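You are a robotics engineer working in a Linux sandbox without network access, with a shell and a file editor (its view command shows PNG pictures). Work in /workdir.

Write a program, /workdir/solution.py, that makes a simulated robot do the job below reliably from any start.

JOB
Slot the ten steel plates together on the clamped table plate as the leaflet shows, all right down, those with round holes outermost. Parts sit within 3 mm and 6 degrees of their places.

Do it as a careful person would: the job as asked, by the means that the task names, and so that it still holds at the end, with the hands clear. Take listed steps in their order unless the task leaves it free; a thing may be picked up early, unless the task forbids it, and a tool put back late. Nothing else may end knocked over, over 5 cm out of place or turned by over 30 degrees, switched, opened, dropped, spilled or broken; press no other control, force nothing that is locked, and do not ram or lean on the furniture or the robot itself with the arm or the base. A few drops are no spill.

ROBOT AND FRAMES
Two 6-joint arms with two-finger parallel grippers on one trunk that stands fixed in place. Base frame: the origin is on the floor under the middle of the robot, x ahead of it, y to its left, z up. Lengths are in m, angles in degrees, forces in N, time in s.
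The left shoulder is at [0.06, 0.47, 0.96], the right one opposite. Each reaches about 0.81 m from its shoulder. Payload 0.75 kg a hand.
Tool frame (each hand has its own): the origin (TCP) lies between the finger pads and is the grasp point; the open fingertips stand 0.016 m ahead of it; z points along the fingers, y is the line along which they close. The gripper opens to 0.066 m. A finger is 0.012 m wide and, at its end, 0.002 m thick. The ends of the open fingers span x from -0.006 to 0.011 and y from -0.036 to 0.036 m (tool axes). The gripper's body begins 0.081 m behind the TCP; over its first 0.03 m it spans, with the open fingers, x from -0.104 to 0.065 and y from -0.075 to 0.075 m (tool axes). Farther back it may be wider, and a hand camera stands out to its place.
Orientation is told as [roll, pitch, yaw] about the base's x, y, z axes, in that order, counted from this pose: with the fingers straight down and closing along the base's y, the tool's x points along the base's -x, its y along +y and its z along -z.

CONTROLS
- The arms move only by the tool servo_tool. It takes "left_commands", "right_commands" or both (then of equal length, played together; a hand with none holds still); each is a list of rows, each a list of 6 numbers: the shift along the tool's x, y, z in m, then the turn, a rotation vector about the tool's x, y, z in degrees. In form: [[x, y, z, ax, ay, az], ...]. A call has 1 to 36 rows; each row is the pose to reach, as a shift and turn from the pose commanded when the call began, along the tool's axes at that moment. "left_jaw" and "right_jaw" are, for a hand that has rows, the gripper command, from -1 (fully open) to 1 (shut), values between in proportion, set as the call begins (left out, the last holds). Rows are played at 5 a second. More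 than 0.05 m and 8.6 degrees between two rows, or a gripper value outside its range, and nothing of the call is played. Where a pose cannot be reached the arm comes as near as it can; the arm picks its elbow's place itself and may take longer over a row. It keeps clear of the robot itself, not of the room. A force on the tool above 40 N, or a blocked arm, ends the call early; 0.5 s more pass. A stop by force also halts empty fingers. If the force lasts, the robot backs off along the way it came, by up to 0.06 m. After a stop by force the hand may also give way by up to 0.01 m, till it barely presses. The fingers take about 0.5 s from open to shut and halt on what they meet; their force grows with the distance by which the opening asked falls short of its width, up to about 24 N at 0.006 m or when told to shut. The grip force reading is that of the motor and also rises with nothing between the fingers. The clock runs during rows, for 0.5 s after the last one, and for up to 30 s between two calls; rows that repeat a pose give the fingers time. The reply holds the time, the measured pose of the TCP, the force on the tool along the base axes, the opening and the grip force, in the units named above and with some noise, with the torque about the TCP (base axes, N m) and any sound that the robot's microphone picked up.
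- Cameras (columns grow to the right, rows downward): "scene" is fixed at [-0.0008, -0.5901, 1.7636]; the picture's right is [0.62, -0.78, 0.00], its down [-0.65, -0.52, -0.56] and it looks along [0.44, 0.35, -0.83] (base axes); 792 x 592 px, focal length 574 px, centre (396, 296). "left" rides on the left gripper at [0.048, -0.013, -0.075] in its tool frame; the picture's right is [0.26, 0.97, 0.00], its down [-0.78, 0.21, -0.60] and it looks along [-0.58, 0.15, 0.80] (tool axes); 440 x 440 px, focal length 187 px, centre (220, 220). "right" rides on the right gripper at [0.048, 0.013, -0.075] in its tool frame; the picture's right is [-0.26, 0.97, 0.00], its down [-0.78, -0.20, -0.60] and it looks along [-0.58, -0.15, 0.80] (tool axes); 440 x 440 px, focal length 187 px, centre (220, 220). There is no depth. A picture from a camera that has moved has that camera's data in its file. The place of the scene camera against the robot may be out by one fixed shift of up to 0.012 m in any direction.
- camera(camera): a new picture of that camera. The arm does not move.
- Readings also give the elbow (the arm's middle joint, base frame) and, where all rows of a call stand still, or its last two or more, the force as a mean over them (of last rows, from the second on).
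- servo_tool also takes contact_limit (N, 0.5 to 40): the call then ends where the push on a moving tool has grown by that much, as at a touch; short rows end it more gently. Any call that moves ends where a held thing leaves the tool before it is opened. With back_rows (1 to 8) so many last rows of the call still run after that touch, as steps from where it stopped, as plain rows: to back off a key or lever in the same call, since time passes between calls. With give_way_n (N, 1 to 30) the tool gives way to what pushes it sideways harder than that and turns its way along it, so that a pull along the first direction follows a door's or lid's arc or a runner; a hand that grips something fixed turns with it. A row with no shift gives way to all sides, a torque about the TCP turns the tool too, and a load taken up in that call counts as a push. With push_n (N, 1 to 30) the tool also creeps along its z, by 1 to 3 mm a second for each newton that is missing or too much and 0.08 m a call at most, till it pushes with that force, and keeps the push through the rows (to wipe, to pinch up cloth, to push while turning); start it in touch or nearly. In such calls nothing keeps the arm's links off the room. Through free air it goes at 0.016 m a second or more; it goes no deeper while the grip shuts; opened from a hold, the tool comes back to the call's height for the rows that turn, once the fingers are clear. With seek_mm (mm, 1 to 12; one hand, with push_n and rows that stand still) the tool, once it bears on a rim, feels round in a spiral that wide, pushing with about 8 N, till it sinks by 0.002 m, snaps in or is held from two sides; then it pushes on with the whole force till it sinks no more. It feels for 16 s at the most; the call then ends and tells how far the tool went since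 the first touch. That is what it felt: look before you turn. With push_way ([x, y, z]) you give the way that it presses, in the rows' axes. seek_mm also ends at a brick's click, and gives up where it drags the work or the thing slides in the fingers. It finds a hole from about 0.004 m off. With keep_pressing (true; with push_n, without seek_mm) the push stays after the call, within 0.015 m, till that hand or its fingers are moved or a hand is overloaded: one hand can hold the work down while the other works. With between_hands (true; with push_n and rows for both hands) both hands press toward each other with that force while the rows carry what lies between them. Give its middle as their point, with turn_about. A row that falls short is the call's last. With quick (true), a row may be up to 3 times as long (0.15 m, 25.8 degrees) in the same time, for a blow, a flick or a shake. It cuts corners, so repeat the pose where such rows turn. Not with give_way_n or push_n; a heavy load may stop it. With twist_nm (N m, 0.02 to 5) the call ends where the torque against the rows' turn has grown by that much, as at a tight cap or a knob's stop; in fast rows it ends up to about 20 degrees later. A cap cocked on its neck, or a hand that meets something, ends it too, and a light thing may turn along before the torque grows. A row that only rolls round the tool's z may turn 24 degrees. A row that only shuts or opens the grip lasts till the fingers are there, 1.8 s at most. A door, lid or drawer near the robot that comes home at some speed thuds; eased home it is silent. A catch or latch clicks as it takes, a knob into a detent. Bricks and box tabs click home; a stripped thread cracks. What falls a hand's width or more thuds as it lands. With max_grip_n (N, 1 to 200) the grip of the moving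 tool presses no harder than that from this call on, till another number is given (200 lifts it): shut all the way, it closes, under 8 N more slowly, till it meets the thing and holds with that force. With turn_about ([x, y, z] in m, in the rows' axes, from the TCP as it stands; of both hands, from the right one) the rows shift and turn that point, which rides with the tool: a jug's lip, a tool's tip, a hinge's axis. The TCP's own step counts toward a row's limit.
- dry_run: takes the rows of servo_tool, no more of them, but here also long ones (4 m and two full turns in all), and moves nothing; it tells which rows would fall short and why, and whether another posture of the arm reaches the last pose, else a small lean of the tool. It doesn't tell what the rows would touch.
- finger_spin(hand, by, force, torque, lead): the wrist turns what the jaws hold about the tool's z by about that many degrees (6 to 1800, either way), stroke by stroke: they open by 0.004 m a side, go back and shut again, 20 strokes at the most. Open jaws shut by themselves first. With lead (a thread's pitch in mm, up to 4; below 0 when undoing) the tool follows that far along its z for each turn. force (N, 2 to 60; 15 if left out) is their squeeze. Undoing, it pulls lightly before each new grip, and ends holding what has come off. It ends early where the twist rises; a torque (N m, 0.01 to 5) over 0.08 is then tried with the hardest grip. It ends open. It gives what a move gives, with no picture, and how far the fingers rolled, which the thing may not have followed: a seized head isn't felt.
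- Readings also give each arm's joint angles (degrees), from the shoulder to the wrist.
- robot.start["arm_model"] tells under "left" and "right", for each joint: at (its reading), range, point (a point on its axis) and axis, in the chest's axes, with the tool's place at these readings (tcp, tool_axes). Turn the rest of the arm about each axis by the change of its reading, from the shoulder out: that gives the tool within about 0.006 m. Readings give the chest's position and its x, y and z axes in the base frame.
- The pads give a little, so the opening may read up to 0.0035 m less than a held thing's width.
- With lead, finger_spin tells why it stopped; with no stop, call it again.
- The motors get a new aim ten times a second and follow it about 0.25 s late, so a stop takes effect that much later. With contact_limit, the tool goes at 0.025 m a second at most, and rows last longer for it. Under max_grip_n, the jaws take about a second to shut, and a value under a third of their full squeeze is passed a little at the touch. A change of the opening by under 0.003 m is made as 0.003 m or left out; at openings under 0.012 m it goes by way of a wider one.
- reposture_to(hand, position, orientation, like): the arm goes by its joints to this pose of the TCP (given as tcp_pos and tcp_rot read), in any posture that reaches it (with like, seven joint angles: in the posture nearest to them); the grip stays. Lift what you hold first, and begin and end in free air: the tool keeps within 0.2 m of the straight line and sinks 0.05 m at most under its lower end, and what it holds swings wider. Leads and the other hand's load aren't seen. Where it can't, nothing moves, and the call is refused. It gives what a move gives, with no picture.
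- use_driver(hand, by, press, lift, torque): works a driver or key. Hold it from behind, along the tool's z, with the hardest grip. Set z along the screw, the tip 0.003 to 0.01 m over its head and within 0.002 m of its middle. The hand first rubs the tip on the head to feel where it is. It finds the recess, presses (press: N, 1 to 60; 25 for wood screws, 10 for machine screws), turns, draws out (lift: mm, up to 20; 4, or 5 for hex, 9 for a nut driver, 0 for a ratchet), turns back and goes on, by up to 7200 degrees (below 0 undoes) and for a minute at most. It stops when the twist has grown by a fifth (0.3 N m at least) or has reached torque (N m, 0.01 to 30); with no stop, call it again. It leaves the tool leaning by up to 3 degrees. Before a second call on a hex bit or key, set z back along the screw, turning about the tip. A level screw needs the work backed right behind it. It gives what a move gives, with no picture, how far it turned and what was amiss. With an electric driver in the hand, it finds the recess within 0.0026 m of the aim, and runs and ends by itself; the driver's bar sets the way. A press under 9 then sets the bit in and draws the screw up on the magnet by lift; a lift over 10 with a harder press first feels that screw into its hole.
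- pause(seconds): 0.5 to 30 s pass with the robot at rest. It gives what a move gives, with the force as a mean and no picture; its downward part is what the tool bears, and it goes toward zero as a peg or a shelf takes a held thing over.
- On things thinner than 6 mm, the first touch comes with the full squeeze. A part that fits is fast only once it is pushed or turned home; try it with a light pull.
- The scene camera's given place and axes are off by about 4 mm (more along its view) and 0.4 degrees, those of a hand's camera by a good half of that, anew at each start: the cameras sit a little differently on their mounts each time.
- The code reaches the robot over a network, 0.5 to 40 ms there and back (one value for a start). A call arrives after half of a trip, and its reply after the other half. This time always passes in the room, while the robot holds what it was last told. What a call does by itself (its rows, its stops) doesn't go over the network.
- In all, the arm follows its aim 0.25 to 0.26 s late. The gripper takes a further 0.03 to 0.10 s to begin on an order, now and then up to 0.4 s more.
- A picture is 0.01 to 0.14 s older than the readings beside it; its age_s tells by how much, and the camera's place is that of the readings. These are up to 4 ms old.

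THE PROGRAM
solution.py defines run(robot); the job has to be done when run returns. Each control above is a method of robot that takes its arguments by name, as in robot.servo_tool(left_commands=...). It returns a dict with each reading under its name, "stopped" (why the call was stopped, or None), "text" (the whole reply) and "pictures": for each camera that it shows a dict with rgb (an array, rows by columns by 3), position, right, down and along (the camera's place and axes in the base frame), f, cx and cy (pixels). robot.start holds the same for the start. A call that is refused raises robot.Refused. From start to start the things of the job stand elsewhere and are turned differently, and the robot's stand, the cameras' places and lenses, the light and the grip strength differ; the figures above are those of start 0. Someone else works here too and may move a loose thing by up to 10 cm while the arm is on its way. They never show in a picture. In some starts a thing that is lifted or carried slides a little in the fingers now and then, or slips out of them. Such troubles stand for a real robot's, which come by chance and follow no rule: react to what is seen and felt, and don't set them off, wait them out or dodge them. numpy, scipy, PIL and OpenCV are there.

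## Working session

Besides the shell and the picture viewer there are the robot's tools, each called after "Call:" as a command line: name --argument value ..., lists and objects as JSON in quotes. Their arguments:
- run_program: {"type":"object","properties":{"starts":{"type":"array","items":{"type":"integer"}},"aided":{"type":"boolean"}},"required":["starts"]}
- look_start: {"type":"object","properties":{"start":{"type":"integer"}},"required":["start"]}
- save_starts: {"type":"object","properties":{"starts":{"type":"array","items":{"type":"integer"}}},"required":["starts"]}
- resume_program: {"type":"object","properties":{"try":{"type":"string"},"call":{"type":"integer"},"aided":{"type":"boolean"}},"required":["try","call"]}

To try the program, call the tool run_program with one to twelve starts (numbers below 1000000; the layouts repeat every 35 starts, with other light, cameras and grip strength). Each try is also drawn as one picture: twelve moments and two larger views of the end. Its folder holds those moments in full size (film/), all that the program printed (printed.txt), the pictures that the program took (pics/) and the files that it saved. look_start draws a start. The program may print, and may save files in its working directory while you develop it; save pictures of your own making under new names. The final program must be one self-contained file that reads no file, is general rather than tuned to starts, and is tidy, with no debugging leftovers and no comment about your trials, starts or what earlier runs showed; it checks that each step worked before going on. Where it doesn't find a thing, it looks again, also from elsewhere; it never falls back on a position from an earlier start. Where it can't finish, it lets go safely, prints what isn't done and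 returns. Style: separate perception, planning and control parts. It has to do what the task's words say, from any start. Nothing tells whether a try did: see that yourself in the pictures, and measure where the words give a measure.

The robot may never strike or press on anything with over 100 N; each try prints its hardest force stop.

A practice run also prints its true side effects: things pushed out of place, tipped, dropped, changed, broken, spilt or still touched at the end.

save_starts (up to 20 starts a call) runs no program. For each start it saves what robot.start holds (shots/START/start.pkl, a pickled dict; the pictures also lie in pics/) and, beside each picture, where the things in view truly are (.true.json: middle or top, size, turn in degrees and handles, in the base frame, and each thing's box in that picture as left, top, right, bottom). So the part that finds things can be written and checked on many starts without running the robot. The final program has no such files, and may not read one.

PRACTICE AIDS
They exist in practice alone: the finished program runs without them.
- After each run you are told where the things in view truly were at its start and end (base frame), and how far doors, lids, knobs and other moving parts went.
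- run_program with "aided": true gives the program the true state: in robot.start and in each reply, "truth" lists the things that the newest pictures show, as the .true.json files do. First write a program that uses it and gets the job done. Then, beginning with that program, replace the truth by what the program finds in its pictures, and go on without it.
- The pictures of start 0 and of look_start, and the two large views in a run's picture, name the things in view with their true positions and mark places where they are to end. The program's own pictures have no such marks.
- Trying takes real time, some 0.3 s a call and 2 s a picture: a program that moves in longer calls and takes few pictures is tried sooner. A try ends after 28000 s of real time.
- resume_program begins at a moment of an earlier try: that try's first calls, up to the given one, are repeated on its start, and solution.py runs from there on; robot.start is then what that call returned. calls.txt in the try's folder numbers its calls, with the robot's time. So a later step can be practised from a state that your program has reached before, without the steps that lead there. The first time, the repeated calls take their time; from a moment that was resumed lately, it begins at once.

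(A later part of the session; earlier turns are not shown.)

```bash
cd /workdir; grep -h -A10 SURVEY runs/022_start4/log.txt | head -12 | cut -c1-150; for s in 4 11; do echo "#### $s"; sed -n '/> shift_grip/,/PRINT/p' runs/022_start$s/log.txt | cut -c1-170 | head -34; done
```

```text
SURVEY False table [ 4.4  3.8 -9.7  0.   0.  -0. ]
    0.27 False [501.4 310.5 749. ] yaw 90.0 holes 0.04 [0.43 0.52 0.36 0.37 0.   0.   0.   0.  ]
    0.27 True [605.4 310.6 749.3] yaw 90.0 holes 0.40 [0.51 0.55 0.36 0.55 0.41 0.   0.   0.  ]
    0.27 True [553.5 310.4 748.9] yaw 90.1 holes 0.50 [0.45 0.59 0.37 0.5  0.   0.   0.   0.  ]
    0.17 True [ 579.3 -277.4  749.3] yaw -179.9 holes 0.44 [0.   0.   0.   0.   0.53 0.48 0.5  0.52]
    0.17 False [ 579.7 -231.6  748.6] yaw -0.0 holes 0.08 [0.   0.   0.   0.   0.4  0.6  0.36 0.47]
    0.17 False [ 579.6 -185.5  748.3] yaw 0.0 holes 0.12 [0.31 0.   0.   0.   0.43 0.43 0.39 0.5 ]
    0.17 False [ 579.3 -323.7  750.1] yaw 179.9 holes 0.10 [0.   0.   0.   0.   0.29 0.45 0.42 0.39]
    0.17 True [ 579.4 -370.   750.7] yaw -0.1 holes 0.33 [0.   0.   0.   0.   0.32 0.44 0.48 0.38]
    0.17 False [ 579.6 -416.4  751.2] yaw -0.2 holes 0.10 [0.   0.   0.   0.   0.28 0.39 0.48 0.4 ]
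#8 c25  l surprise [17.3 -1.4 -3.5 -1.1 -2.2 -0.6] sup 0.56
--
#### 4
> shift_grip c156
#33 c158  l surprise [ 2.9 -0.  -3.2 -0.5  2.  -0.1] sup 0.46 r surprise [ 0.5  0.5 -1.1 -0.3 -0.4 -0.2] sup 0.47
      plate moved [-0.7 -0.1  0.5 -0.   0.3 -0.2] sup [0.76 0.4 ] off [ 70.8  -2.7   1.6 -13.6   0.6  -0.3] tabs [[-1.9, -4.3], [-2.5, -5.2]]
> let_go c158
   go l [ 0.4  0.2  1.4  0.4  0.4 -0.2] q [ 29.  66.  37.  18.  47. 112.] F [-2.4, 2.1, 1.9] w 0.013
#34 c162  l surprise [ 0.5  0.2  0.1  0.7  0.6 -0. ] sup 0.47 r surprise [-0.1  0.2 -0.1 -0.1 -0.2 -0.1] sup 0.47
      plate moved [ 0.2  0.3 -1.5 -3.7 -0.2 -0.1] sup [0.43 0.51] off [ 70.9  -3.3   4.7 -12.7  -0.2  -0.5] tabs [[-2.2, -1.8], [-3.1, -1.4]]
   go l [-0.3 -1.4 -0.3  0.3 -0.1 -0.1] q [ 25.  66.  37.  23.  54. 108.] F [-1.9, -1.1, -3.5] w 0.013
#35 c165  l surprise [ 0.8 -1.3 -0.8 -0.4  0.4 -0.2] sup 0.44 r surprise [-0.4 -0.2  0.4  0.2 -0.   0.2] sup 0.47
      plate moved [ 4.1  1.2 -1.6 -3.8  0.1 -1.1] sup [0.62 0.46] off [ 75.   -2.8   4.4 -12.8   0.   -1.6] tabs [[-0.8, -2.0], [-3.6, -1.7]]
   go l [ 1.7 -1.1  3.9  0.1 -0.3 -0.4] q [ 20.  66.  36.  26.  61. 104.] F [-7.2, 1.3, -3.5] w 0.013
     nudge [ 1.4 -1.1  1.2 -0.2 -0.1  0. ] F [17.7, -6.7, -3.0]
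#36 c169  l surprise [ 0.4 -0.6  1.2  0.5  0.1 -0. ] sup 0.47 r surprise [-0.2 -0.1  0.1  0.  -0.1  0. ] sup 0.47
      plate moved [ 2.3  0.5 -0.9 -1.6  0.1 -0.9] sup [0.6  0.43] off [ 77.3  -2.9   5.2 -10.6   0.2  -2.5] tabs [[0.1, -1.0], [-4.2, -1.0]]
   go l [ 1.1 -2.   8.6 -0.3 -0.4 -0.2] q [19. 66. 34. 26. 64. 94.] F [-5.3, 0.7, -4.1] w 0.013
     nudge [ 3.1 -0.2 10.6 -0.4 -0.7 -0.1] F [-6.5, 1.1, -3.6]
     nudge [ 3.6  0.3 10.6 -0.3 -0.8  0.1] F [9.0, -2.9, -2.5]
     nudge [ 3.7  0.7  6.  -0.2 -0.8  0.5] F [19.6, -7.0, -3.3]
     nudge [ 3.5  0.3  5.9 -0.2 -0.8  0.4] F [4.1, -1.9, -4.4]
     nudge [ 1.6 -0.5  5.3 -0.2 -0.7 -0. ] F [3.3, -2.7, -4.1]
> close_on c175
#37 c178  l surprise [ 0.8  0.1 -1.2 -0.8  0.4 -0.3] sup 0.47 r surprise [ 0.2  0.1 -0.4 -0.  -0.2 -0. ] sup 0.47
      plate moved [ 1.7  2.9 -5.5  3.5 -0.8 -0.2] sup [0.65 0.37] off [78.3 -4.7  1.2 -8.   0.1 -3.3] tabs [[-0.6, -5.2], [-6.4, -4.9]]
> slide_home c178
   go l [ 2.5  0.9  3.   0.2 -0.4 -0.1] q [ 23.  66.  33.  24.  62. 101.] F [11.7, -3.8, -4.3] w 0.0035
   go l [1.7 4.1 0.  0.3 0.5 0.7] q [ 27.  66.  34.  22.  56. 103.] F [-9.7, 6.4, 1.2] w 0.0035
#38 c182  l surprise [-1.1 -1.6 -1.6 -0.2  0.4  0.2] sup 0.43 r surprise [ 0.5  0.4 -0.9 -0.3 -0.1 -0.2] sup 0.46
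      plate moved [ 1.8 -0.5 -2.2  0.3 -1.4  0.5] sup [0.75 0.38] off [ 10.1  -3.    2.2 -10.3  -1.6   1.5] tabs [[-3.5, -5.3], [-0.7, -2.8]]
> drag_in c182
> creep c182
     nudge [-1.3  3.1  3.6  1.4  1.3  0.6] F [-1.1, 1.9, 0.4]
     nudge [-1.2  2.9  3.1  1.4  1.3  0.5] F [4.3, -0.5, 1.0]
     nudge [-1.7  1.6  1.1  0.8  1.3  0.6] F [6.8, -3.4, 2.1]
> creep c185
#### 11
> shift_grip c141
#27 c143  l surprise [ 0.6 -1.9  0.2  0.2  0.3 -0.3] sup 0.60 r surprise [-0.2  0.1  0.1 -0.  -0.  -0. ] sup 0.69
      plate moved [ 0.  -0.2 -1.1 -0.5 -0.4 -0. ] sup [0.63 0.63] off [ 69.9  -0.8   5.9 -21.3  -0.3   0.1] tabs [[-1.3, -0.6], [-1.1, -0.2]]
> let_go c143
   go l [-3.  -0.1 -4.2  0.4  0.4 -0.1] q [ 28.  59.  52.  26.  34. 106.] F [-6.9, 2.6, 0.8] w 0.013
     nudge [-1.2 -1.1 -0.3  0.   0.2 -0.1] F [-13.6, 5.1, 1.5]
#28 c148  l surprise [ 1.2 -0.2 -0.6  0.2  0.2  0.1] sup 0.58 r surprise [ 0.1  0.1 -0.2 -0.   0.  -0. ] sup 0.71
      plate moved [ 0.1  1.5 -0.7 -1.5  0.1 -1.1] sup [0.69 0.59] off [ 70.1  -0.8   5.3 -10.5   0.   -1. ] tabs [[1.0, -1.0], [-0.8, -0.9]]
   go l [-2.3 -2.3 -0.2  0.2  0.1 -0.3] q [ 23.  59.  50.  32.  44. 101.] F [-3.9, -0.3, -3.5] w 0.013
#29 c151  l surprise [-0.5 -0.2  0.  -0.1 -0.3  0. ] sup 0.55 r surprise [ 0.  0.  0. -0. -0. -0.] sup 0.71
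      plate moved [ 3.7 -1.6 -0.5 -7.4 -0.  -0.1] sup [0.62 0.61] off [ 73.8  -2.7   6.  -16.4   0.1  -1.1] tabs [[-1.5, -0.4], [-3.4, -0.3]]
   go l [-0.1 -2.2  2.8 -0.1 -0.2 -0.2] q [18. 59. 49. 34. 50. 98.] F [-4.7, 1.0, -3.4] w 0.013
#30 c154  l surprise [ 0.1 -0.7 -0.   0.1  0.  -0.1] sup 0.59 r surprise [-0. -0.  0.  0. -0.  0.] sup 0.73
      plate moved [ 1.8  0.3 -0.2  0.2 -0.1 -0.5] sup [0.54 0.6 ] off [75.5 -3.3  6.  -8.8 -0.  -1.6] tabs [[-0.9, -0.4], [-3.6, -0.1]]
   go l [-0.3 -1.6  4.3 -0.2 -0.3 -0.2] q [18. 59. 49. 35. 53. 87.] F [-3.7, 0.4, -2.8] w 0.013
     nudge [ 2.3 -1.   9.5 -0.3 -0.6 -0.2] F [8.4, -2.9, -3.4]
     nudge [ 2.7 -0.7  8.8 -0.2 -0.7 -0. ] F [15.6, -4.1, -2.7]
     nudge [ 1.2  0.   5.5 -0.1 -0.6 -0.1] F [15.9, -4.9, -2.7]
     nudge [ 1.2  0.   5.5 -0.1 -0.6 -0.1] F [6.1, -1.1, -3.0]
     nudge [ 1.3 -0.3  5.7 -0.3 -0.5 -0. ] F [15.0, -5.0, -2.8]
> close_on c160
#31 c163  l surprise [ 0.2  0.2  0.9  0.2  0.1 -0. ] sup 0.58 r surprise [ 0.  0. -0.  0.  0. -0.] sup 0.73
      plate moved [-0.1  0.1 -2.1 -0.  -0.1 -0.1] sup [0.52 0.64] off [ 75.7  -8.    6.  -14.4  -0.1  -1.7] tabs [[-6.0, -0.6], [-9.0, -0.0]]
> slide_home c163
   go l [15.3 33.5  0.7  1.3 -0.6  2.2] q [18. 59. 48. 32. 50. 93.] F [10.5, 12.3, 1.4] w 0.0046
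   go l [26.9 54.7 -0.9  1.4 -0.1  4.3] q [20. 59. 50. 31. 44. 94.] F [-4.8, 22.2, 7.6] w 0.0066
#32 c167  l surprise [ 0.7  1.5 -0.8 -0.2  0.3 -0. ] sup 0.54 r surprise [-0.2  0.3  0.2 -0.  -0.   0. ] sup 0.72
      plate moved [ 7.4 10.7 -0.2  2.3 -0.1 -1.5] sup [0.19 0.16] off [ 70.7 -24.6  -1.3 -16.2  -2.2   2.5] tabs [[-26.8, -9.2], [-21.9, -6.0]]
#33 c169  l surprise [ 0.1 -0.1 -0.2 -0.   0.1 -0. ] sup 0.53 r surprise [ 0.   0.1 -0.  -0.  -0.  -0. ] sup 0.72
      plate moved [16.7 10.8  3.7  3.8 -1.  -2. ] sup [0.15 0.29] off [ 79.6 -22.6   2.4 -14.7  -3.2   2.2] tabs [[-24.4, -6.4], [-20.0, -1.4]]
PRINT Looking again, since the plate is not seen in the left hand
```

```bash
cd /workdir && ls && wc -l src/*.py && cat mk.sh && cat src/a_head.py src/b_track.py
```

```text
__pycache__
an3.py
an4.py
an5.py
an6.py
an7.py
an8.py
an9.py
base.py
dbg.py
dbg_run.py
exp1.py
exp10.py
exp2.py
exp3.py
exp4.py
exp5.py
exp6.py
exp7.py
exp8.py
exp9.py
exp_common.py
fit1.py
fit2.py
lay.py
log.txt
m1.py
mk.sh
mont.py
o1.txt
o2.txt
off.py
p1.py
p2.py
p3.py
pics
rows.pkl
runs
shots
solution.py
src
src_v13
src_v15
start0
t1.py
t10.py
t11.py
t12.py
t2.py
t3.py
t4.py
t5.py
t6.py
t7.py
t8.py
t9.py
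util.py
v
  187 src/a_head.py
  277 src/b_track.py
  287 src/c_arm.py
  258 src/d_sight.py
  170 src/e_plan.py
  334 src/f_job.py
  206 src/g_main.py
 1719 total
#!/bin/bash
if [ "$1" = final ]; then cat src/[a-g]_*.py > solution.py; else cat src/[a-g]_*.py dbg.py dbg_run.py "$@" > solution.py; fi
python3 -m py_compile solution.py && python3 -m pyflakes solution.py 2>/dev/null | head
"""Slot ten steel plates together on the clamped table plate."""
from contextlib import suppress

import cv2
import numpy as np
from scipy.spatial import ConvexHull, cKDTree
from scipy.spatial.transform import Rotation

# ======================================================================================
# Geometry: poses are 4 x 4 matrices, small changes are (shift in m, turn in rad)
# ======================================================================================
DEG = np.pi / 180


def pose(position=(0, 0, 0), axes=None):
    out = np.eye(4)
    out[:3, 3] = position
    if axes is not None:
        out[:3, :3] = axes
    return out


def shift(x=0.0, y=0.0, z=0.0):
    return pose((x, y, z))


def turn(axis, degrees):
    return pose(axes=Rotation.from_euler(axis, degrees, degrees=True).as_matrix())


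def inverse(a):
    return pose(-a[:3, :3].T @ a[:3, 3], a[:3, :3].T)


def apply(a, points):
    return np.asarray(points, float) @ a[:3, :3].T + a[:3, 3]


def change(d):
    return pose(d[:3], Rotation.from_rotvec(d[3:]).as_matrix())


def difference(a, b):
    """The change that leads from pose a to pose b, along the axes of a."""
    d = inverse(a) @ b
    return np.r_[d[:3, 3], Rotation.from_matrix(d[:3, :3]).as_rotvec()]


def spread(mm, degrees):
    """A covariance from standard deviations of shift and turn."""
    return np.diag(np.r_[np.ones(3) * mm * 1e-3, np.ones(3) * degrees * DEG] ** 2)


def about(point, covariance):
    """A covariance of changes about a point, told about the origin."""
    lever = np.eye(6)
    lever[:3, 3:] = np.cross(point, np.eye(3)).T
    return lever @ covariance @ lever.T


def between(a, b, share):
    return a @ change(difference(a, b) * share)


def box(x, y, z):
    return np.array([(a, b, c) for a in x for b in y for c in z], float)


# ======================================================================================
# The parts. A plate's frame: x along it, y through it, z up from the edge that it rests on
# ======================================================================================
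THICK, HEIGHT, PITCH = 0.004, 0.050, 0.050
TAB_DEPTH, TAB_WIDTH, TAB_AT = 0.006, 0.030, 0.050
SLOT_WIDTH, CHAMFER, HOLE_RADIUS = 0.0048, 0.002, 0.008
LONG, SHORT = 0.270, 0.170
TABLE_SIZE = (0.176, 0.276, 0.006)
LONG_SEATS = (np.arange(4) - 1.5) * PITCH
SHORT_SEATS = (np.arange(6) - 2.5) * PITCH
CLAMPS = [(0.097 * a, 0.100 * b) for a in (-1, 1) for b in (-1, 1)]


def circle(x, y, radius):
    angles = np.linspace(0, -2 * np.pi, 24, endpoint=False)
    return np.c_[x + radius * np.cos(angles), y + radius * np.sin(angles)]


def rectangle(x, y, width, height):
    return np.array([(-1, -1), (1, -1), (1, 1), (-1, 1)]) * (width / 2, height / 2) + (x, y)


class Shape:
    """A flat part: loops (the material on their left) drawn out to a thickness."""
    CELL = 0.00025

    def __init__(self, loops, faces, frame):
        self.faces, self.frame = faces, frame
        self.low, self.high = loops[0].min(0), loops[0].max(0)
        self.solid = np.zeros(np.ceil((self.high - self.low) / self.CELL).astype(int)[::-1] + 1, np.uint8)
        cv2.fillPoly(self.solid, [np.round((c - self.low) / self.CELL).astype(np.int32) for c in loops], 1)
        self.solid = cv2.erode(self.solid, np.ones((3, 3), np.uint8), borderValue=0).astype(bool)
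        self.weight = self.solid.sum() * self.CELL ** 2 * (faces[1] - faces[0]) * 78000
        edges = []
        for number, loop in enumerate(loops):
            runs = np.roll(loop, -1, 0) - loop
            lengths = np.linalg.norm(runs, axis=1)
            runs = runs / lengths[:, None]
            walls = np.c_[runs[:, 1], -runs[:, 0], np.zeros(len(runs))]
            for face, side in zip(faces, (-1, 1)):
                for start, run, length, wall in zip(loop, runs, lengths, walls):
                    count = int(np.ceil(length / 0.001))
                    for along in (np.arange(count) + 0.5) * length / count:
                        edges.append(np.r_[start + run * along, face, run, 0, 0, 0, side, wall, length / count, number])
            for k, corner in enumerate(loop):
                if runs[k - 1, 0] * runs[k, 1] - runs[k - 1, 1] * runs[k, 0] > 0.5:
                    for depth in np.linspace(*faces, 5)[1:-1]:
                        edges.append(np.r_[corner, depth, 0, 0, 1, walls[k - 1], walls[k], 0.0013, number])
        edges = np.array(edges)
        axes = frame[:3, :3].T
        self.points = apply(frame, edges[:, :3])
        self.tangents, self.normals, self.walls = (edges[:, k:k + 3] @ axes for k in (3, 6, 9))
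        self.lengths, self.loop = edges[:, 12], edges[:, 13].astype(int)

    def hides(self, eye, points):
        """Which points (own frame) lie behind the part as seen from the eye."""
        back = inverse(self.frame)
        eye, points = apply(back, eye), apply(back, points)
        rays = eye - points
        rays[np.abs(rays) < 1e-9] = 1e-9
        low = (np.r_[self.low, self.faces[0] + 0.0002] - points) / rays
        high = (np.r_[self.high, self.faces[1] - 0.0002] - points) / rays
        enter = np.maximum(np.minimum(low, high).max(1), 0)
        leave = np.minimum(np.maximum(low, high).min(1), 1)
        hidden = leave > enter
        steps = enter[hidden, None] + (leave - enter)[hidden, None] * np.linspace(0.02, 0.98, 7)
        cells = (points[hidden, None, :2] + rays[hidden, None, :2] * steps[..., None] - self.low) / self.CELL
        cells = np.clip(np.round(cells).astype(int), 0, np.array(self.solid.shape[::-1]) - 1)
        hidden[hidden] = self.solid[cells[..., 1], cells[..., 0]].any(1)
        return hidden


def plate_shape(length, holed):
    def slot(x, edge, way):
        half, inward = SLOT_WIDTH / 2, edge + way * CHAMFER
        side = [(half + CHAMFER, edge), (half, inward), (half, HEIGHT / 2)]
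        return [(x - way * a, b) for a, b in side] + [(x + way * a, b) for a, b in side[::-1]]

    def tab(x):
        half = TAB_WIDTH / 2
        side = [(half, 0), (half, CHAMFER - TAB_DEPTH), (half - CHAMFER, -TAB_DEPTH)]
        return [(x - a, b) for a, b in side] + [(x + a, b) for a, b in side[::-1]]

    if length == LONG:
        seats = SHORT_SEATS
        bottom = tab(-TAB_AT) + tab(TAB_AT)
        top = [p for x in seats[::-1] for p in slot(x, HEIGHT, -1)]
    else:
        seats = LONG_SEATS
        bottom, top = [p for x in seats for p in slot(x, 0, 1)], []
    end = length / 2
    outline = np.array([(-end, 0)] + bottom + [(end, 0), (end, HEIGHT)] + top + [(-end, HEIGHT)])
    holes = [circle(x + PITCH / 2, HEIGHT / 2, HOLE_RADIUS) for x in seats[:-1]] if holed else []
    return Shape([outline] + holes, (-THICK / 2, THICK / 2), turn('x', 90))


def table_shape():
    holes = [circle(x + PITCH / 2, y + PITCH / 2, HOLE_RADIUS) for x in LONG_SEATS[:-1] for y in SHORT_SEATS[:-1]]
    slots = [rectangle(x, y, SLOT_WIDTH, TAB_WIDTH + 0.0005)[::-1] for x in LONG_SEATS for y in (-TAB_AT, TAB_AT)]
    return Shape([rectangle(0, 0, *TABLE_SIZE[:2])] + holes + slots, (-TABLE_SIZE[2], 0), np.eye(4))


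PLATE_SHAPES = {(length, holed): plate_shape(length, holed) for length in (LONG, SHORT) for holed in (False, True)}
TABLE_SHAPE = table_shape()

# The gripper in its tool frame, as convex pieces. A finger: z, its span in x, its span outward.
FINGER = np.vstack([box(x, d, (z,)) for z, x, d in (
    (0.017, (-0.005, 0.006), (0.000, 0.003)), (-0.022, (-0.018, 0.019), (0.003, 0.018)),
    (-0.046, (-0.028, 0.029), (0.005, 0.026)), (-0.058, (-0.028, 0.024), (0.006, 0.026)),
    (-0.080, (-0.020, 0.018), (0.007, 0.026)))])
GRIPPER_BODY = [box((-0.022, 0.022), (-0.075, 0.075), (-0.102, -0.078)),
                box((-0.038, 0.030), (-0.030, 0.030), (-0.200, -0.080)),
                box((-0.110, -0.030), (-0.023, 0.023), (-0.140, -0.095)),
                box((0.020, 0.066), (-0.024, 0.024), (-0.096, -0.072))]


def fingers(width):
    return [(FINGER + (0, width / 2, 0)) * (1, side, 1) for side in (-1, 1)]


# ======================================================================================
# Perception: the parts' edges are fitted to the pictures
# ======================================================================================
class Frame:
    """A pose in a parent frame (or the room), with what is known of it before a fit."""

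    def __init__(self, local, parent=None, shape=None):
        self.local, self.parent, self.shape = local, parent, shape
        self.expected, self.covariance = local, None

    def expect(self, local, covariance):
        self.local, self.expected, self.covariance = local, local, covariance

    def chain(self):
        return [self] + (self.parent.chain() if self.parent else [])

    @property
    def world(self):
        return self.parent.world @ self.local if self.parent else self.local


def camera_pose(picture):
    axes = np.array([picture['right'], picture['down'], picture['along']]).T
    return pose(picture['position'], Rotation.from_matrix(axes).as_matrix())


class View:
    """A picture, the frame of its camera and the pixels that the robot hides."""
    BINS = 12

    def __init__(self, picture, frame):
        self.frame, self.rgb = frame, np.ascontiguousarray(picture['rgb'])
        self.focal, self.centre = picture['f'], np.array([picture['cx'], picture['cy']]) - 0.5
        self.size = np.array(self.rgb.shape[1::-1])
        self.image = cv2.GaussianBlur(np.sqrt(self.rgb.astype(np.float32) / 255 + 0.02), (0, 0), 0.7)
        self.slope = [cv2.Sobel(self.image, cv2.CV_32F, 1 - k, k, ksize=3, scale=0.125) for k in (0, 1)]
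        strength = np.sqrt((self.slope[0] ** 2 + self.slope[1] ** 2).sum(2))
        self.noise = max(float(np.percentile(strength, 35)), 0.003)
        self.hidden = np.zeros(self.rgb.shape[:2], np.uint8)
        self.maps = {}

    def pixels(self, local):
        return local[..., :2] / np.maximum(local[..., 2:], 1e-3) * self.focal + self.centre

    def project(self, points):
        return self.pixels(apply(inverse(self.frame.world), points))

    def hide(self, corners, margin):
        """Leave out the pixels of a convex solid, given by its corners in the room."""
        near = 0.004
        local = apply(inverse(self.frame.world), corners)
        front, back = local[local[:, 2] > near], local[local[:, 2] <= near]
        if len(front):
            cuts = [a + (b - a) * (a[2] - near) / (a[2] - b[2]) for a in front for b in back]
            hull = cv2.convexHull(np.round(self.pixels(np.array(list(front) + cuts))).astype(np.int32))
            cv2.fillConvexPoly(self.hidden, hull, 1)
            cv2.polylines(self.hidden, [hull], True, 1, 2 * margin + 1)

    def clear(self, pixels):
        inside = ((pixels > 3) & (pixels < self.size - 4)).all(-1)
        cells = np.clip(np.round(pixels).astype(int), 0, self.size - 1)
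        return inside & (self.hidden[cells[..., 1], cells[..., 0]] == 0)

    @staticmethod
    def sample(image, pixels):
        flat = pixels.reshape(len(pixels), -1, 2).astype(np.float32)
        values = cv2.remap(image, flat[..., 0], flat[..., 1], cv2.INTER_LINEAR, borderMode=cv2.BORDER_REPLICATE)
        return values.reshape(pixels.shape[:-1] + image.shape[2:])

    def saturate(self, strength):
        return strength ** 2 / (strength ** 2 + (3 * self.noise) ** 2)

    def edge_maps(self, blur):
        """For each direction, how much an edge across it stands out near each pixel."""
        if not self.maps:
            maps = []
            for angle in np.arange(self.BINS) * np.pi / self.BINS:
                c, s = np.float32(np.cos(angle)), np.float32(np.sin(angle))
                across = np.linalg.norm(self.slope[0] * c + self.slope[1] * s, axis=2)
                along = np.linalg.norm(self.slope[1] * c - self.slope[0] * s, axis=2)
                maps.append(self.saturate(np.maximum(across - 1.5 * along, 0)) * (self.hidden == 0))
            self.maps[0] = maps
        if blur not in self.maps:
            grow = np.ones((2 * (blur // 2) + 1,) * 2, np.uint8)
            grown = [cv2.dilate(cv2.GaussianBlur(m, (0, 0), 0.8), grow) for m in self.maps[0]]
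            maps = np.array([cv2.GaussianBlur(m, (0, 0), 0.5 * blur) - 0.7 * cv2.GaussianBlur(m, (0, 0), 3 + 2 * blur)
                             for m in grown])
            maps[:, [0, -1]] = maps[:, :, [0, -1]] = 0
            self.maps[blur] = maps
        return self.maps[blur]

    def find_edges(self, pixels, normals, reach):
        """Distance along each normal to the likeliest edge within reach, and its weight."""
        steps = np.arange(-reach - 1, reach + 1.01, 0.5)
        tangents = normals[:, ::-1] * (-1, 1)
        spots = (pixels[:, None, None] + normals[:, None, None] * steps[:, None, None]
                 + tangents[:, None, None] * np.array([-1.2, 0, 1.2])[:, None])
        gx, gy = (self.sample(g, spots).mean(2) for g in self.slope)
        nx, ny = normals[:, 0, None, None], normals[:, 1, None, None]
        across, along = np.linalg.norm(gx * nx + gy * ny, axis=2), np.linalg.norm(gy * nx - gx * ny, axis=2)
        before, middle, after = across[:, :-2], across[:, 1:-1], across[:, 2:]
        strength = np.maximum(middle - along[:, 1:-1], 0) * ((middle > before) & (middle >= after))
        best = np.argmax(np.sqrt(strength) * np.exp(-(steps[1:-1] / reach) ** 2), axis=1)
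        before, middle, after, strength = (a[np.arange(len(best)), best] for a in (before, middle, after, strength))
        peak = np.clip(0.25 * (after - before) / np.maximum(2 * middle - before - after, 1e-9), -0.25, 0.25)
        return steps[1:-1][best] + peak, self.saturate(strength)


class Outline:
    """Samples on those edges of a part that a view should show."""

    def __init__(self, view, part, solids, spacing=2.5):
        self.view, self.part = view, part
        shape, place, eye = part.shape, part.world, view.frame.world[:3, 3]
        rays = apply(inverse(place), eye) - shape.points
        keep = np.flatnonzero(np.maximum((rays * shape.normals).sum(1), (rays * shape.walls).sum(1)) > 0)
        points = apply(place, shape.points[keep])
        ahead = apply(inverse(view.frame.world), points)[:, 2] > 0.02
        keep = keep[ahead & view.clear(view.project(points))]
        ends = [view.project(apply(place, shape.points[keep] + k * shape.tangents[keep] * shape.lengths[keep, None]))
                for k in (0, 1)]
        run = np.cumsum(np.linalg.norm(ends[1] - ends[0], axis=1)) // spacing
        keep = keep[np.diff(run, prepend=0) > 0]
        for solid in solids:
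            back = inverse(solid.world)
            keep = keep[~solid.shape.hides(apply(back, eye), apply(back @ place, shape.points[keep]))]
        self.index, self.points, self.tangents = keep, shape.points[keep], shape.tangents[keep]

    def __len__(self):
        return len(self.index)

    def drawn(self):
        """The samples in camera axes, their pixels and the edge normals there."""
        place = inverse(self.view.frame.world) @ self.part.world
        local = apply(place, self.points)
        pixels = self.view.pixels(local)
        run = self.view.pixels(local + self.tangents @ place[:3, :3].T * 1e-4) - pixels
        return local, pixels, run[:, ::-1] * (-1, 1) / np.maximum(np.linalg.norm(run, axis=1, keepdims=True), 1e-12)

    def motion(self, free):
        """How the samples' pixels move with a change of each free frame: samples x 2 x (6 per frame)."""
        local = self.drawn()[0]
        camera = self.view.frame.world
        lens = np.zeros((len(self), 2, 3))
        lens[:, 0, 0] = lens[:, 1, 1] = 1
        lens[:, :, 2] = -local[:, :2] / local[:, 2:]
        lens *= (self.view.focal / local[:, 2])[:, None, None]
        blocks = []
        for frame in free:
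            sign = (frame in self.part.chain()) - (frame in self.view.frame.chain())
            relative = inverse(frame.world) @ camera
            by_shift = sign * lens @ relative[:3, :3].T
            blocks += [by_shift, np.cross(apply(relative, local)[:, None], by_shift)]
        return np.concatenate(blocks, axis=2)

    def support(self):
        """For each sample, how well the picture shows an edge right there (0 to 1)."""
        if not len(self):
            return np.zeros(0)
        _, pixels, normals = self.drawn()
        distance, weight = self.view.find_edges(pixels, normals, 1.5)
        return weight * np.exp(-(distance / 0.9) ** 2)


class Fit:
    """Moves the free frames until the parts' edges lie on the edges in the views."""
    PIXEL_ERROR = 1.5

    def __init__(self, views, parts, free, solids):
        self.views, self.parts, self.free, self.solids = views, parts, free, solids
        self.covariance = None

    def outlines(self, spacing=2.5):
        found = [Outline(view, part, self.solids, spacing) for view in self.views for part in self.parts]
        return [outline for outline in found if len(outline)]

    def state(self):
        return [frame.local for frame in self.free]

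    def restore(self, state):
        for frame, local in zip(self.free, state):
            frame.local = local

    def move(self, step):
        for frame, d in zip(self.free, step.reshape(-1, 6)):
            frame.local = frame.local @ change(d)

    def prior(self):
        """The free frames' offsets from what was expected, and the weight of that expectation."""
        weight = np.zeros((6 * len(self.free),) * 2)
        for k, frame in enumerate(self.free):
            weight[6 * k:6 * k + 6, 6 * k:6 * k + 6] = np.linalg.inv(frame.covariance)
        return np.concatenate([difference(frame.expected, frame.local) for frame in self.free]), weight

    def refine(self, reaches=(4, 3, 2, 2, 1.5, 1.5)):
        outlines = []
        for count, reach in enumerate(reaches):
            if count % 3 == 0:
                outlines = self.outlines()
            offset, prior = self.prior()
            rows, distances, weights = [np.zeros((0, len(offset)))], [[]], [[]]
            for outline in outlines:
                _, pixels, normals = outline.drawn()
                distance, weight = outline.view.find_edges(pixels, normals, reach)
                rows.append(np.einsum('ni,nij->nj', normals, outline.motion(self.free)))
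                distances.append(distance)
                weights.append(weight / self.PIXEL_ERROR ** 2)
            rows, distances, weights = np.vstack(rows), np.concatenate(distances), np.concatenate(weights)
            step = np.zeros(len(offset))
            for _ in range(4):
                robust = weights / (1 + ((distances - rows @ step) / (0.45 * reach)) ** 2) ** 2
                normal = rows.T @ (rows * robust[:, None]) + prior
                step = np.linalg.solve(normal, rows.T @ (robust * distances) - prior @ offset)
            self.move(step)
            self.covariance = np.linalg.inv(normal)

    def score(self, sizes):
        """How well the views show the parts; no view counts for more than the given number of samples."""
        offset, prior = self.prior()
        outlines = self.outlines()
        seen = [np.concatenate([[]] + [o.support() - 0.25 for o in outlines if o.view is view]) for view in self.views]
        return sum(s.sum() * min(size / max(len(s), 1), 1) for s, size in zip(seen, sizes)) - 1.5 * offset @ prior @ offset

    def search(self, tries=3):
        """Look for the poses all over their expected spread, then refine the best few."""
        start, rng = self.state(), np.random.default_rng(0)
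        outlines = self.outlines()
        sizes = [sum(len(o) for o in outlines if o.view is view) + 20 for view in self.views]
        outlines = self.outlines(6.0)
        candidates = [np.zeros(6 * len(self.free))]
        if outlines:
            candidates += self.coarse_steps(outlines, rng, tries)
        results = []
        for step in candidates:
            self.restore(start)
            self.move(step)
            self.refine((3, 2, 2, 1.5))
            results.append((self.score(sizes), len(results), self.state()))
        self.restore(max(results)[2])
        self.refine((2, 1.5, 1.5))

    def coarse_steps(self, outlines, rng, count):
        offset, prior = self.prior()
        root = np.linalg.cholesky(np.linalg.inv(prior))
        drawn = []
        for outline in outlines:
            _, pixels, normals = outline.drawn()
            bins = np.round(np.arctan2(normals[:, 1], normals[:, 0]) * View.BINS / np.pi).astype(int) % View.BINS
            drawn.append((outline.view, pixels.astype(np.float32), bins, outline.motion(self.free)))
        moves = np.vstack([motion.reshape(-1, len(offset)) for *_, motion in drawn])
        seen = moves.T @ moves * 2 / len(moves)

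        def scores(steps, blur):
            total = -0.25 * np.einsum('ki,ij,kj->k', steps + offset, prior, steps + offset)
            for view, pixels, bins, motion in drawn:
                moved = (steps @ motion.reshape(-1, len(offset)).T).astype(np.float32).reshape(len(steps), -1, 2)
                cells = np.clip(moved + pixels + 0.5, 0, view.size - 1).astype(np.int32)
                total += view.edge_maps(blur)[bins, cells[..., 1], cells[..., 0]].sum(1)
            return total

        def distinct(steps, values, apart, limit):
            steps, chosen = steps[np.argsort(-values)], []
            while len(steps) and len(chosen) < limit:
                chosen.append(steps[0])
                gaps = steps - steps[0]
                steps = steps[np.einsum('ki,ij,kj->k', gaps, seen, gaps) > apart ** 2]
            return np.array(chosen)

        steps = rng.standard_normal((2500, len(offset))) @ root.T * 1.2 - offset
        for blur, keep in ((8, 60), (6, 50), (4, 40), (4, 30), (2, 20), (2, 12)):
            best = distinct(steps, scores(steps, blur), 0.5 * blur, keep)
            scatter = np.linalg.cholesky(np.linalg.inv(prior + seen * 6 / blur ** 2))
            steps = np.repeat(best, 900 // keep, axis=0)
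            steps = np.vstack([best, steps + rng.standard_normal(steps.shape) @ scatter.T * 0.8])
        return list(distinct(steps, scores(steps, 2), 2.0, count))
```

```bash
cd /workdir && cat src/c_arm.py
```

```text
# ======================================================================================
# Control: one arm, with its sag, its friction and the error of its readings
# ======================================================================================
FINGERS_DOWN = pose(axes=np.diag([-1.0, 1.0, -1.0]))
JOINTS = [0, 1, 3, 4, 5, 6]
OPEN = 0.066
STRETCHED, BENT, WELL_BENT = 29, 36, 50


class Trouble(Exception):
    """A step did not work."""


def tool_pose(reply, hand):
    axes = Rotation.from_euler('xyz', reply[hand + '_tcp_rot'], degrees=True).as_matrix()
    return pose(reply[hand + '_tcp_pos'], axes) @ FINGERS_DOWN


class Kinematics:
    def __init__(self, model, chest):
        self.rest = np.radians(model['at'])[JOINTS]
        self.limits = np.radians(model['range'])[JOINTS]
        self.points = apply(chest, np.array(model['point'])[JOINTS])
        axes = np.array(model['axis'])[JOINTS] @ chest[:3, :3].T
        self.axes = axes / np.linalg.norm(axes, axis=1, keepdims=True)
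        self.tool = chest @ pose(model['tcp'], Rotation.from_matrix(np.array(model['tool_axes']).T).as_matrix())
        self.shoulder, self.wrist = self.points[1], apply(inverse(self.tool), self.points[4])
        self.links = np.linalg.norm([self.points[2] - self.shoulder, self.points[4] - self.points[2]], axis=1)
        self.zeros = self.rest[1:3] - self.bends(self.tool)

    def bends(self, tool):
        """The upper arm's angle from upright and the elbow's bend that bring the wrist behind this tool pose."""
        (upper, fore), way = self.links, apply(tool, self.wrist) - self.shoulder
        bend = np.arccos(np.clip((way @ way - upper ** 2 - fore ** 2) / (2 * upper * fore), -1, 1))
        rise = np.arctan2(fore * np.sin(bend), upper + fore * np.cos(bend))
        return np.array([np.arctan2(np.hypot(*way[:2]), way[2]) - rise, bend])

    def posture(self, tool):
        """The joint angles for a pose with the elbow up and the wrist bent down."""
        way, rest = apply(tool, self.wrist) - self.shoulder, self.points[4] - self.shoulder
        waist = self.rest[0] + (np.arctan2(way[1], way[0]) - np.arctan2(rest[1], rest[0])) * self.axes[0, 2]
        angles = np.r_[waist, self.bends(tool) + self.zeros, 0, 1, 0]
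        angles[5] = difference(self.forward(angles)[0], tool)[5] * np.sign(self.axes[5] @ self.tool[:3, 2])
        angles = self.solve(tool, angles)[0]
        if np.sin(angles[4]) < 0:
            angles[3:] = angles[3] + np.pi, -angles[4], angles[5] + np.pi
        return (angles + np.pi) % (2 * np.pi) - np.pi

    def forward(self, angles):
        """The tool's pose, its Jacobian and the joints' places."""
        turns = Rotation.from_rotvec(self.axes * (angles - self.rest)[:, None]).as_matrix()
        chain, axes, points = np.eye(4), [], []
        for rotation, axis, point in zip(turns, self.axes, self.points):
            axes.append(chain[:3, :3] @ axis)
            points.append(apply(chain, point))
            chain = chain @ pose(point - rotation @ point, rotation)
        tool, axes, points = chain @ self.tool, np.array(axes), np.array(points)
        return tool, np.vstack([np.cross(axes, tool[:3, 3] - points).T, axes.T]), points

    def solve(self, target, angles):
        """Joint angles for a pose, near the given ones, and how far (m) they miss it."""
        angles, scale = np.array(angles), np.array([1, 1, 1, 0.2, 0.2, 0.2])
        for _ in range(40):
            tool, jacobian, _ = self.forward(angles)
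            error = (difference(tool, target).reshape(2, 3) @ tool[:3, :3].T).ravel() * scale
            if np.linalg.norm(error) < 1e-5:
                break
            jacobian = jacobian * scale[:, None]
            step = np.linalg.solve(jacobian.T @ jacobian + 2e-5 * np.eye(6), jacobian.T @ error)
            angles += step * min(1, 0.5 / np.abs(step).max())
            angles[2] = max(angles[2], 16 * DEG)
        return angles, np.linalg.norm(error)


class ReadingError:
    """Learns from pictures how far the tool truly is from where it is read (a Gaussian process)."""

    def __init__(self):
        self.places, self.errors, self.noises = [], [], []

    @staticmethod
    def place(reading, load):
        return np.r_[reading[:3, 3] / 0.25, reading[:3, :3].ravel() / 1.3, load / 6]

    @staticmethod
    def kernel(a, b):
        gap = np.linalg.norm(a[:, None] - b, axis=2)
        return (np.kron(np.ones_like(gap), spread(11, 2.2)) + np.kron(np.exp(-gap ** 2 / 2), spread(3, 1.2))
                + np.kron(np.exp(-gap / 0.4), spread(1.2, 0.4)))

    def add(self, reading, load, true, covariance):
        axes = np.kron(np.eye(2), true[:3, :3])
        self.places.append(self.place(reading, load))
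        self.errors.append(np.r_[true[:3, 3] - reading[:3, 3],
                                 Rotation.from_matrix(true[:3, :3] @ reading[:3, :3].T).as_rotvec()])
        self.noises.append(axes @ covariance @ axes.T)

    def at(self, reading, load):
        """The error (room axes) expected at a reading, and its covariance."""
        here = self.place(reading, load)[None]
        own = self.kernel(here, here)
        if not self.places:
            return np.zeros(6), own
        places = np.array(self.places)
        ages = np.arange(len(places))[::-1]
        near = np.argsort(np.linalg.norm(places - here, axis=1) + 0.002 * ages)[:14]
        known = self.kernel(places[near], places[near])
        for k, index in enumerate(near):
            known[6 * k:6 * k + 6, 6 * k:6 * k + 6] += self.noises[index] + spread(0.6, 0.25) * min(ages[index], 2)
        cross = self.kernel(here, places[near])
        gain = np.linalg.solve(known, cross.T).T
        return gain @ np.array(self.errors)[near].ravel(), own - gain @ cross.T

    @staticmethod
    def applied(reading, error):
        return pose(reading[:3, 3] + error[:3], Rotation.from_rotvec(error[3:]).as_matrix() @ reading[:3, :3])


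class Arm:
    """Loads are lists of (force on the tool in room axes, where it acts in tool axes)."""
    STIFFNESS = np.array([60.0, 188.0, 270.0, 55.0, 60.0, 20.0])
    FRICTION = np.array([0.13, 0.10, 0.12, 0.08, 0.17, 0.15]) * DEG
    RUBBING = np.array([1.0, 1.0, 0.8, 0.6, 0.65, 1.0])
    LEARNING = np.array([0.35, 0.35, 0.1, 0.2, 0.1, 0.2])
    SHOULDER_MARGIN, MOST_LAG = 2.5 * DEG, 3.85 * DEG

    def __init__(self, robot, hand):
        start = robot.start
        self.robot, self.hand, self.reply = robot, hand, start
        self.side = 1 if hand == 'left' else -1
        chest = pose(start['chest position'], np.array(start['chest axes']).T)
        self.kinematics = Kinematics(start['arm_model'][hand], chest)
        self.error = ReadingError()
        self.command = self.reading
        self.loads = []
        self.lag_bias = np.zeros((2, 6))

    @property
    def reading(self):
        return tool_pose(self.reply, self.hand)

    @property
    def width(self):
        return self.reply[self.hand + '_width']

    @property
    def angles(self):
        return self.kinematics.solve(self.reading, np.radians(self.reply[self.hand + '_joint angles'])[JOINTS])[0]

    @property
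    def load(self):
        return -sum(force[2] for force, _ in self.loads)

    def believed(self):
        """The tool's true pose as far as it is known, and the covariance of that in tool axes."""
        error, covariance = self.error.at(self.reading, self.load)
        tool = self.error.applied(self.reading, error)
        axes = np.kron(np.eye(2), tool[:3, :3])
        return tool, axes.T @ covariance @ axes

    @property
    def tool(self):
        return self.believed()[0]

    def reading_for(self, tool):
        return self.error.applied(tool, -self.error.at(tool, self.load)[0])

    def bends(self, tool):
        return self.kinematics.bends(self.reading_for(tool)) + self.kinematics.zeros

    def reaches(self, tool, bend=BENT):
        """Whether the arm reaches a pose with its elbow bent by at least so many degrees."""
        shoulder, elbow = self.bends(tool)
        return shoulder <= self.kinematics.limits[1, 1] - self.SHOULDER_MARGIN and elbow >= bend * DEG

    def at_ease(self, tool, bend=BENT):
        """Whether a pose is in reach and well off the wrist's limits and its stretched-out posture."""
        if not self.reaches(tool, bend):
            return False
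        wrist, limits = self.kinematics.posture(self.reading_for(tool))[3:], self.kinematics.limits[3:]
        return (wrist > limits[:, 0] + 8 * DEG).all() and (wrist < limits[:, 1] - 8 * DEG).all() and wrist[1] > 13 * DEG

    def lags(self, angles, loads):
        """How far each joint stays from its command while it turns forward (row 0) and backward (row 1)."""
        tool, jacobian, points = self.kinematics.forward(angles)
        wrist = -np.cross(jacobian[3:].T, points[4] - points)[:, 2]
        own = (wrist * (0, 6.1, 3.0, 0, 0, 0) - jacobian[2] * (0, 3.5, 2.6, 1.6, 1.1, 0)) / self.STIFFNESS
        wrench = sum((np.r_[force, np.cross(tool[:3, :3] @ point, force)] for force, point in loads), np.zeros(6))
        sag = own + wrench @ jacobian / self.STIFFNESS
        friction = self.RUBBING * (self.FRICTION + 0.36 * np.abs(own) + 0.31 * np.abs(sag))
        return np.array([sag - friction, sag + friction]) + self.lag_bias

    def call(self, control, command, **arguments):
        try:
            self.reply = control(**arguments)
        except self.robot.Refused as refusal:
            raise Trouble('a move of the %s arm was refused: %s' % (self.hand, refusal))
        self.command = command
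        if self.reply['stopped']:
            self.command = self.reading
            raise Trouble('the %s arm was stopped: %s' % (self.hand, self.reply['stopped']))

    def send(self, commands, jaw=None, **options):
        """Play commanded poses; steps too long for one row are split."""
        poses = [self.command]
        for command in commands:
            start = poses[-1]
            step = difference(start, command)
            count = int(np.ceil(max(np.linalg.norm(step[:3]) / 0.045, np.linalg.norm(step[3:]) / (7.5 * DEG), 1)))
            poses += [between(start, command, (k + 1) / count) for k in range(count)]
        if jaw is not None:
            options[self.hand + '_jaw'] = float(np.clip(1 - 2 * jaw / OPEN, -1, 1))
        for first in range(1, len(poses), 36):
            chunk = poses[first:first + 36]
            rows = [(difference(self.command, p) / np.array([1, 1, 1, DEG, DEG, DEG])).tolist() for p in chunk]
            self.call(self.robot.servo_tool, chunk[-1], **{self.hand + '_commands': rows}, **options)

    def track(self, path, loads, braced=False, **options):
        """Run along joint waypoints, one to a row, with each joint's lag taken up in advance."""
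        previous = self.angles
        forward, backward = self.lags(previous, self.loads)
        lag = previous - self.kinematics.solve(self.command, previous)[0]
        state = np.clip((lag - forward) / np.maximum(backward - forward, 0.05 * DEG), -0.5, 1.5)
        way, commands = np.zeros(6), []
        for row, angles in enumerate(path[:1] + path):
            moving = np.abs(angles - previous) > 0.04 * DEG
            way = np.where(moving, np.sign(angles - previous), way)
            previous = np.where(moving & (row > 0), angles, previous)
            state = np.where(way == 0, state, way < 0)
            if braced:
                state[1] = np.clip(state[2], 0.25, 0.8)
            share = min(row / min(len(path), 4), 1)
            forward, backward = (1 - share) * self.lags(angles, self.loads) + share * self.lags(angles, loads)
            lag = forward + state * np.maximum(backward - forward, 0.05 * DEG)
            commands.append(self.kinematics.forward(previous - lag)[0])
        self.loads = loads
        self.send(commands + commands[-1:] * 2, **options)
        return way

    def joint_path(self, tools, speed, braced):
        """Joint waypoints through true tool poses at a speed in m/s: along straight lines or, braced, by the joints."""
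        here, path = self.reading, [self.angles]
        for goal in map(self.reading_for, tools):
            step = difference(here, goal)
            count = int(np.ceil(max(np.linalg.norm(step[:3]), 0.2 * np.linalg.norm(step[3:]), 1e-6) / (0.2 * speed)))
            for share in [1] if braced else np.arange(1, count + 1) / count:
                angles, miss = self.kinematics.solve(between(here, goal, share), path[-1])
                if miss > 0.004:
                    raise Trouble('the %s arm does not reach that far' % self.hand)
                if braced:
                    angles[1] = path[0][1]
                path += list(np.linspace(path[-1], angles, 1 + (count if braced else 1))[1:])
            here = goal
        return path[1:]

    def move(self, *tools, speed=0.08, loads=None, free=True, braced=False, **options):
        """Move through true tool poses. In free air, what is left over improves the model of the lags."""
        path = self.joint_path(tools, speed, braced)
        if loads is not None:
            path += path[-1:] * (4 - len(path))
        way = self.track(path, self.loads if loads is None else loads, braced, **options)
        if free:
            left_over = np.clip(self.angles - path[-1], -0.5 * DEG, 0.5 * DEG)
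            self.lag_bias += self.LEARNING * left_over * np.array([way > 0, way < 0])

    def nudge(self, tool):
        """Add what is missing to the command, the shoulder left at rest, so that friction gives way in the end."""
        angles = self.angles
        step = np.clip(self.kinematics.solve(self.reading_for(tool), angles)[0] - angles, -0.4 * DEG, 0.4 * DEG)
        step[1] = 0
        self.send([self.kinematics.forward(self.kinematics.solve(self.command, angles)[0] + step)[0]] * 2)

    def can_raise(self, loads):
        """Whether the shoulder's motor is strong enough to raise these loads from here."""
        return self.lags(self.angles, loads)[1, 1] < self.MOST_LAG

    def swing(self, tool):
        """Go to a pose in free air by the joints."""
        goal = self.reading_for(tool)
        like = np.insert(np.degrees(self.kinematics.posture(goal)), 2, 0)
        orientation = Rotation.from_matrix((goal @ FINGERS_DOWN)[:3, :3]).as_euler('xyz', degrees=True)
        self.call(self.robot.reposture_to, goal, hand=self.hand, position=goal[:3, 3].tolist(),
                  orientation=orientation.tolist(), like=like.tolist())

    def set_jaw(self, width, **options):
        self.send([self.command] * 5, jaw=width, **options)
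```

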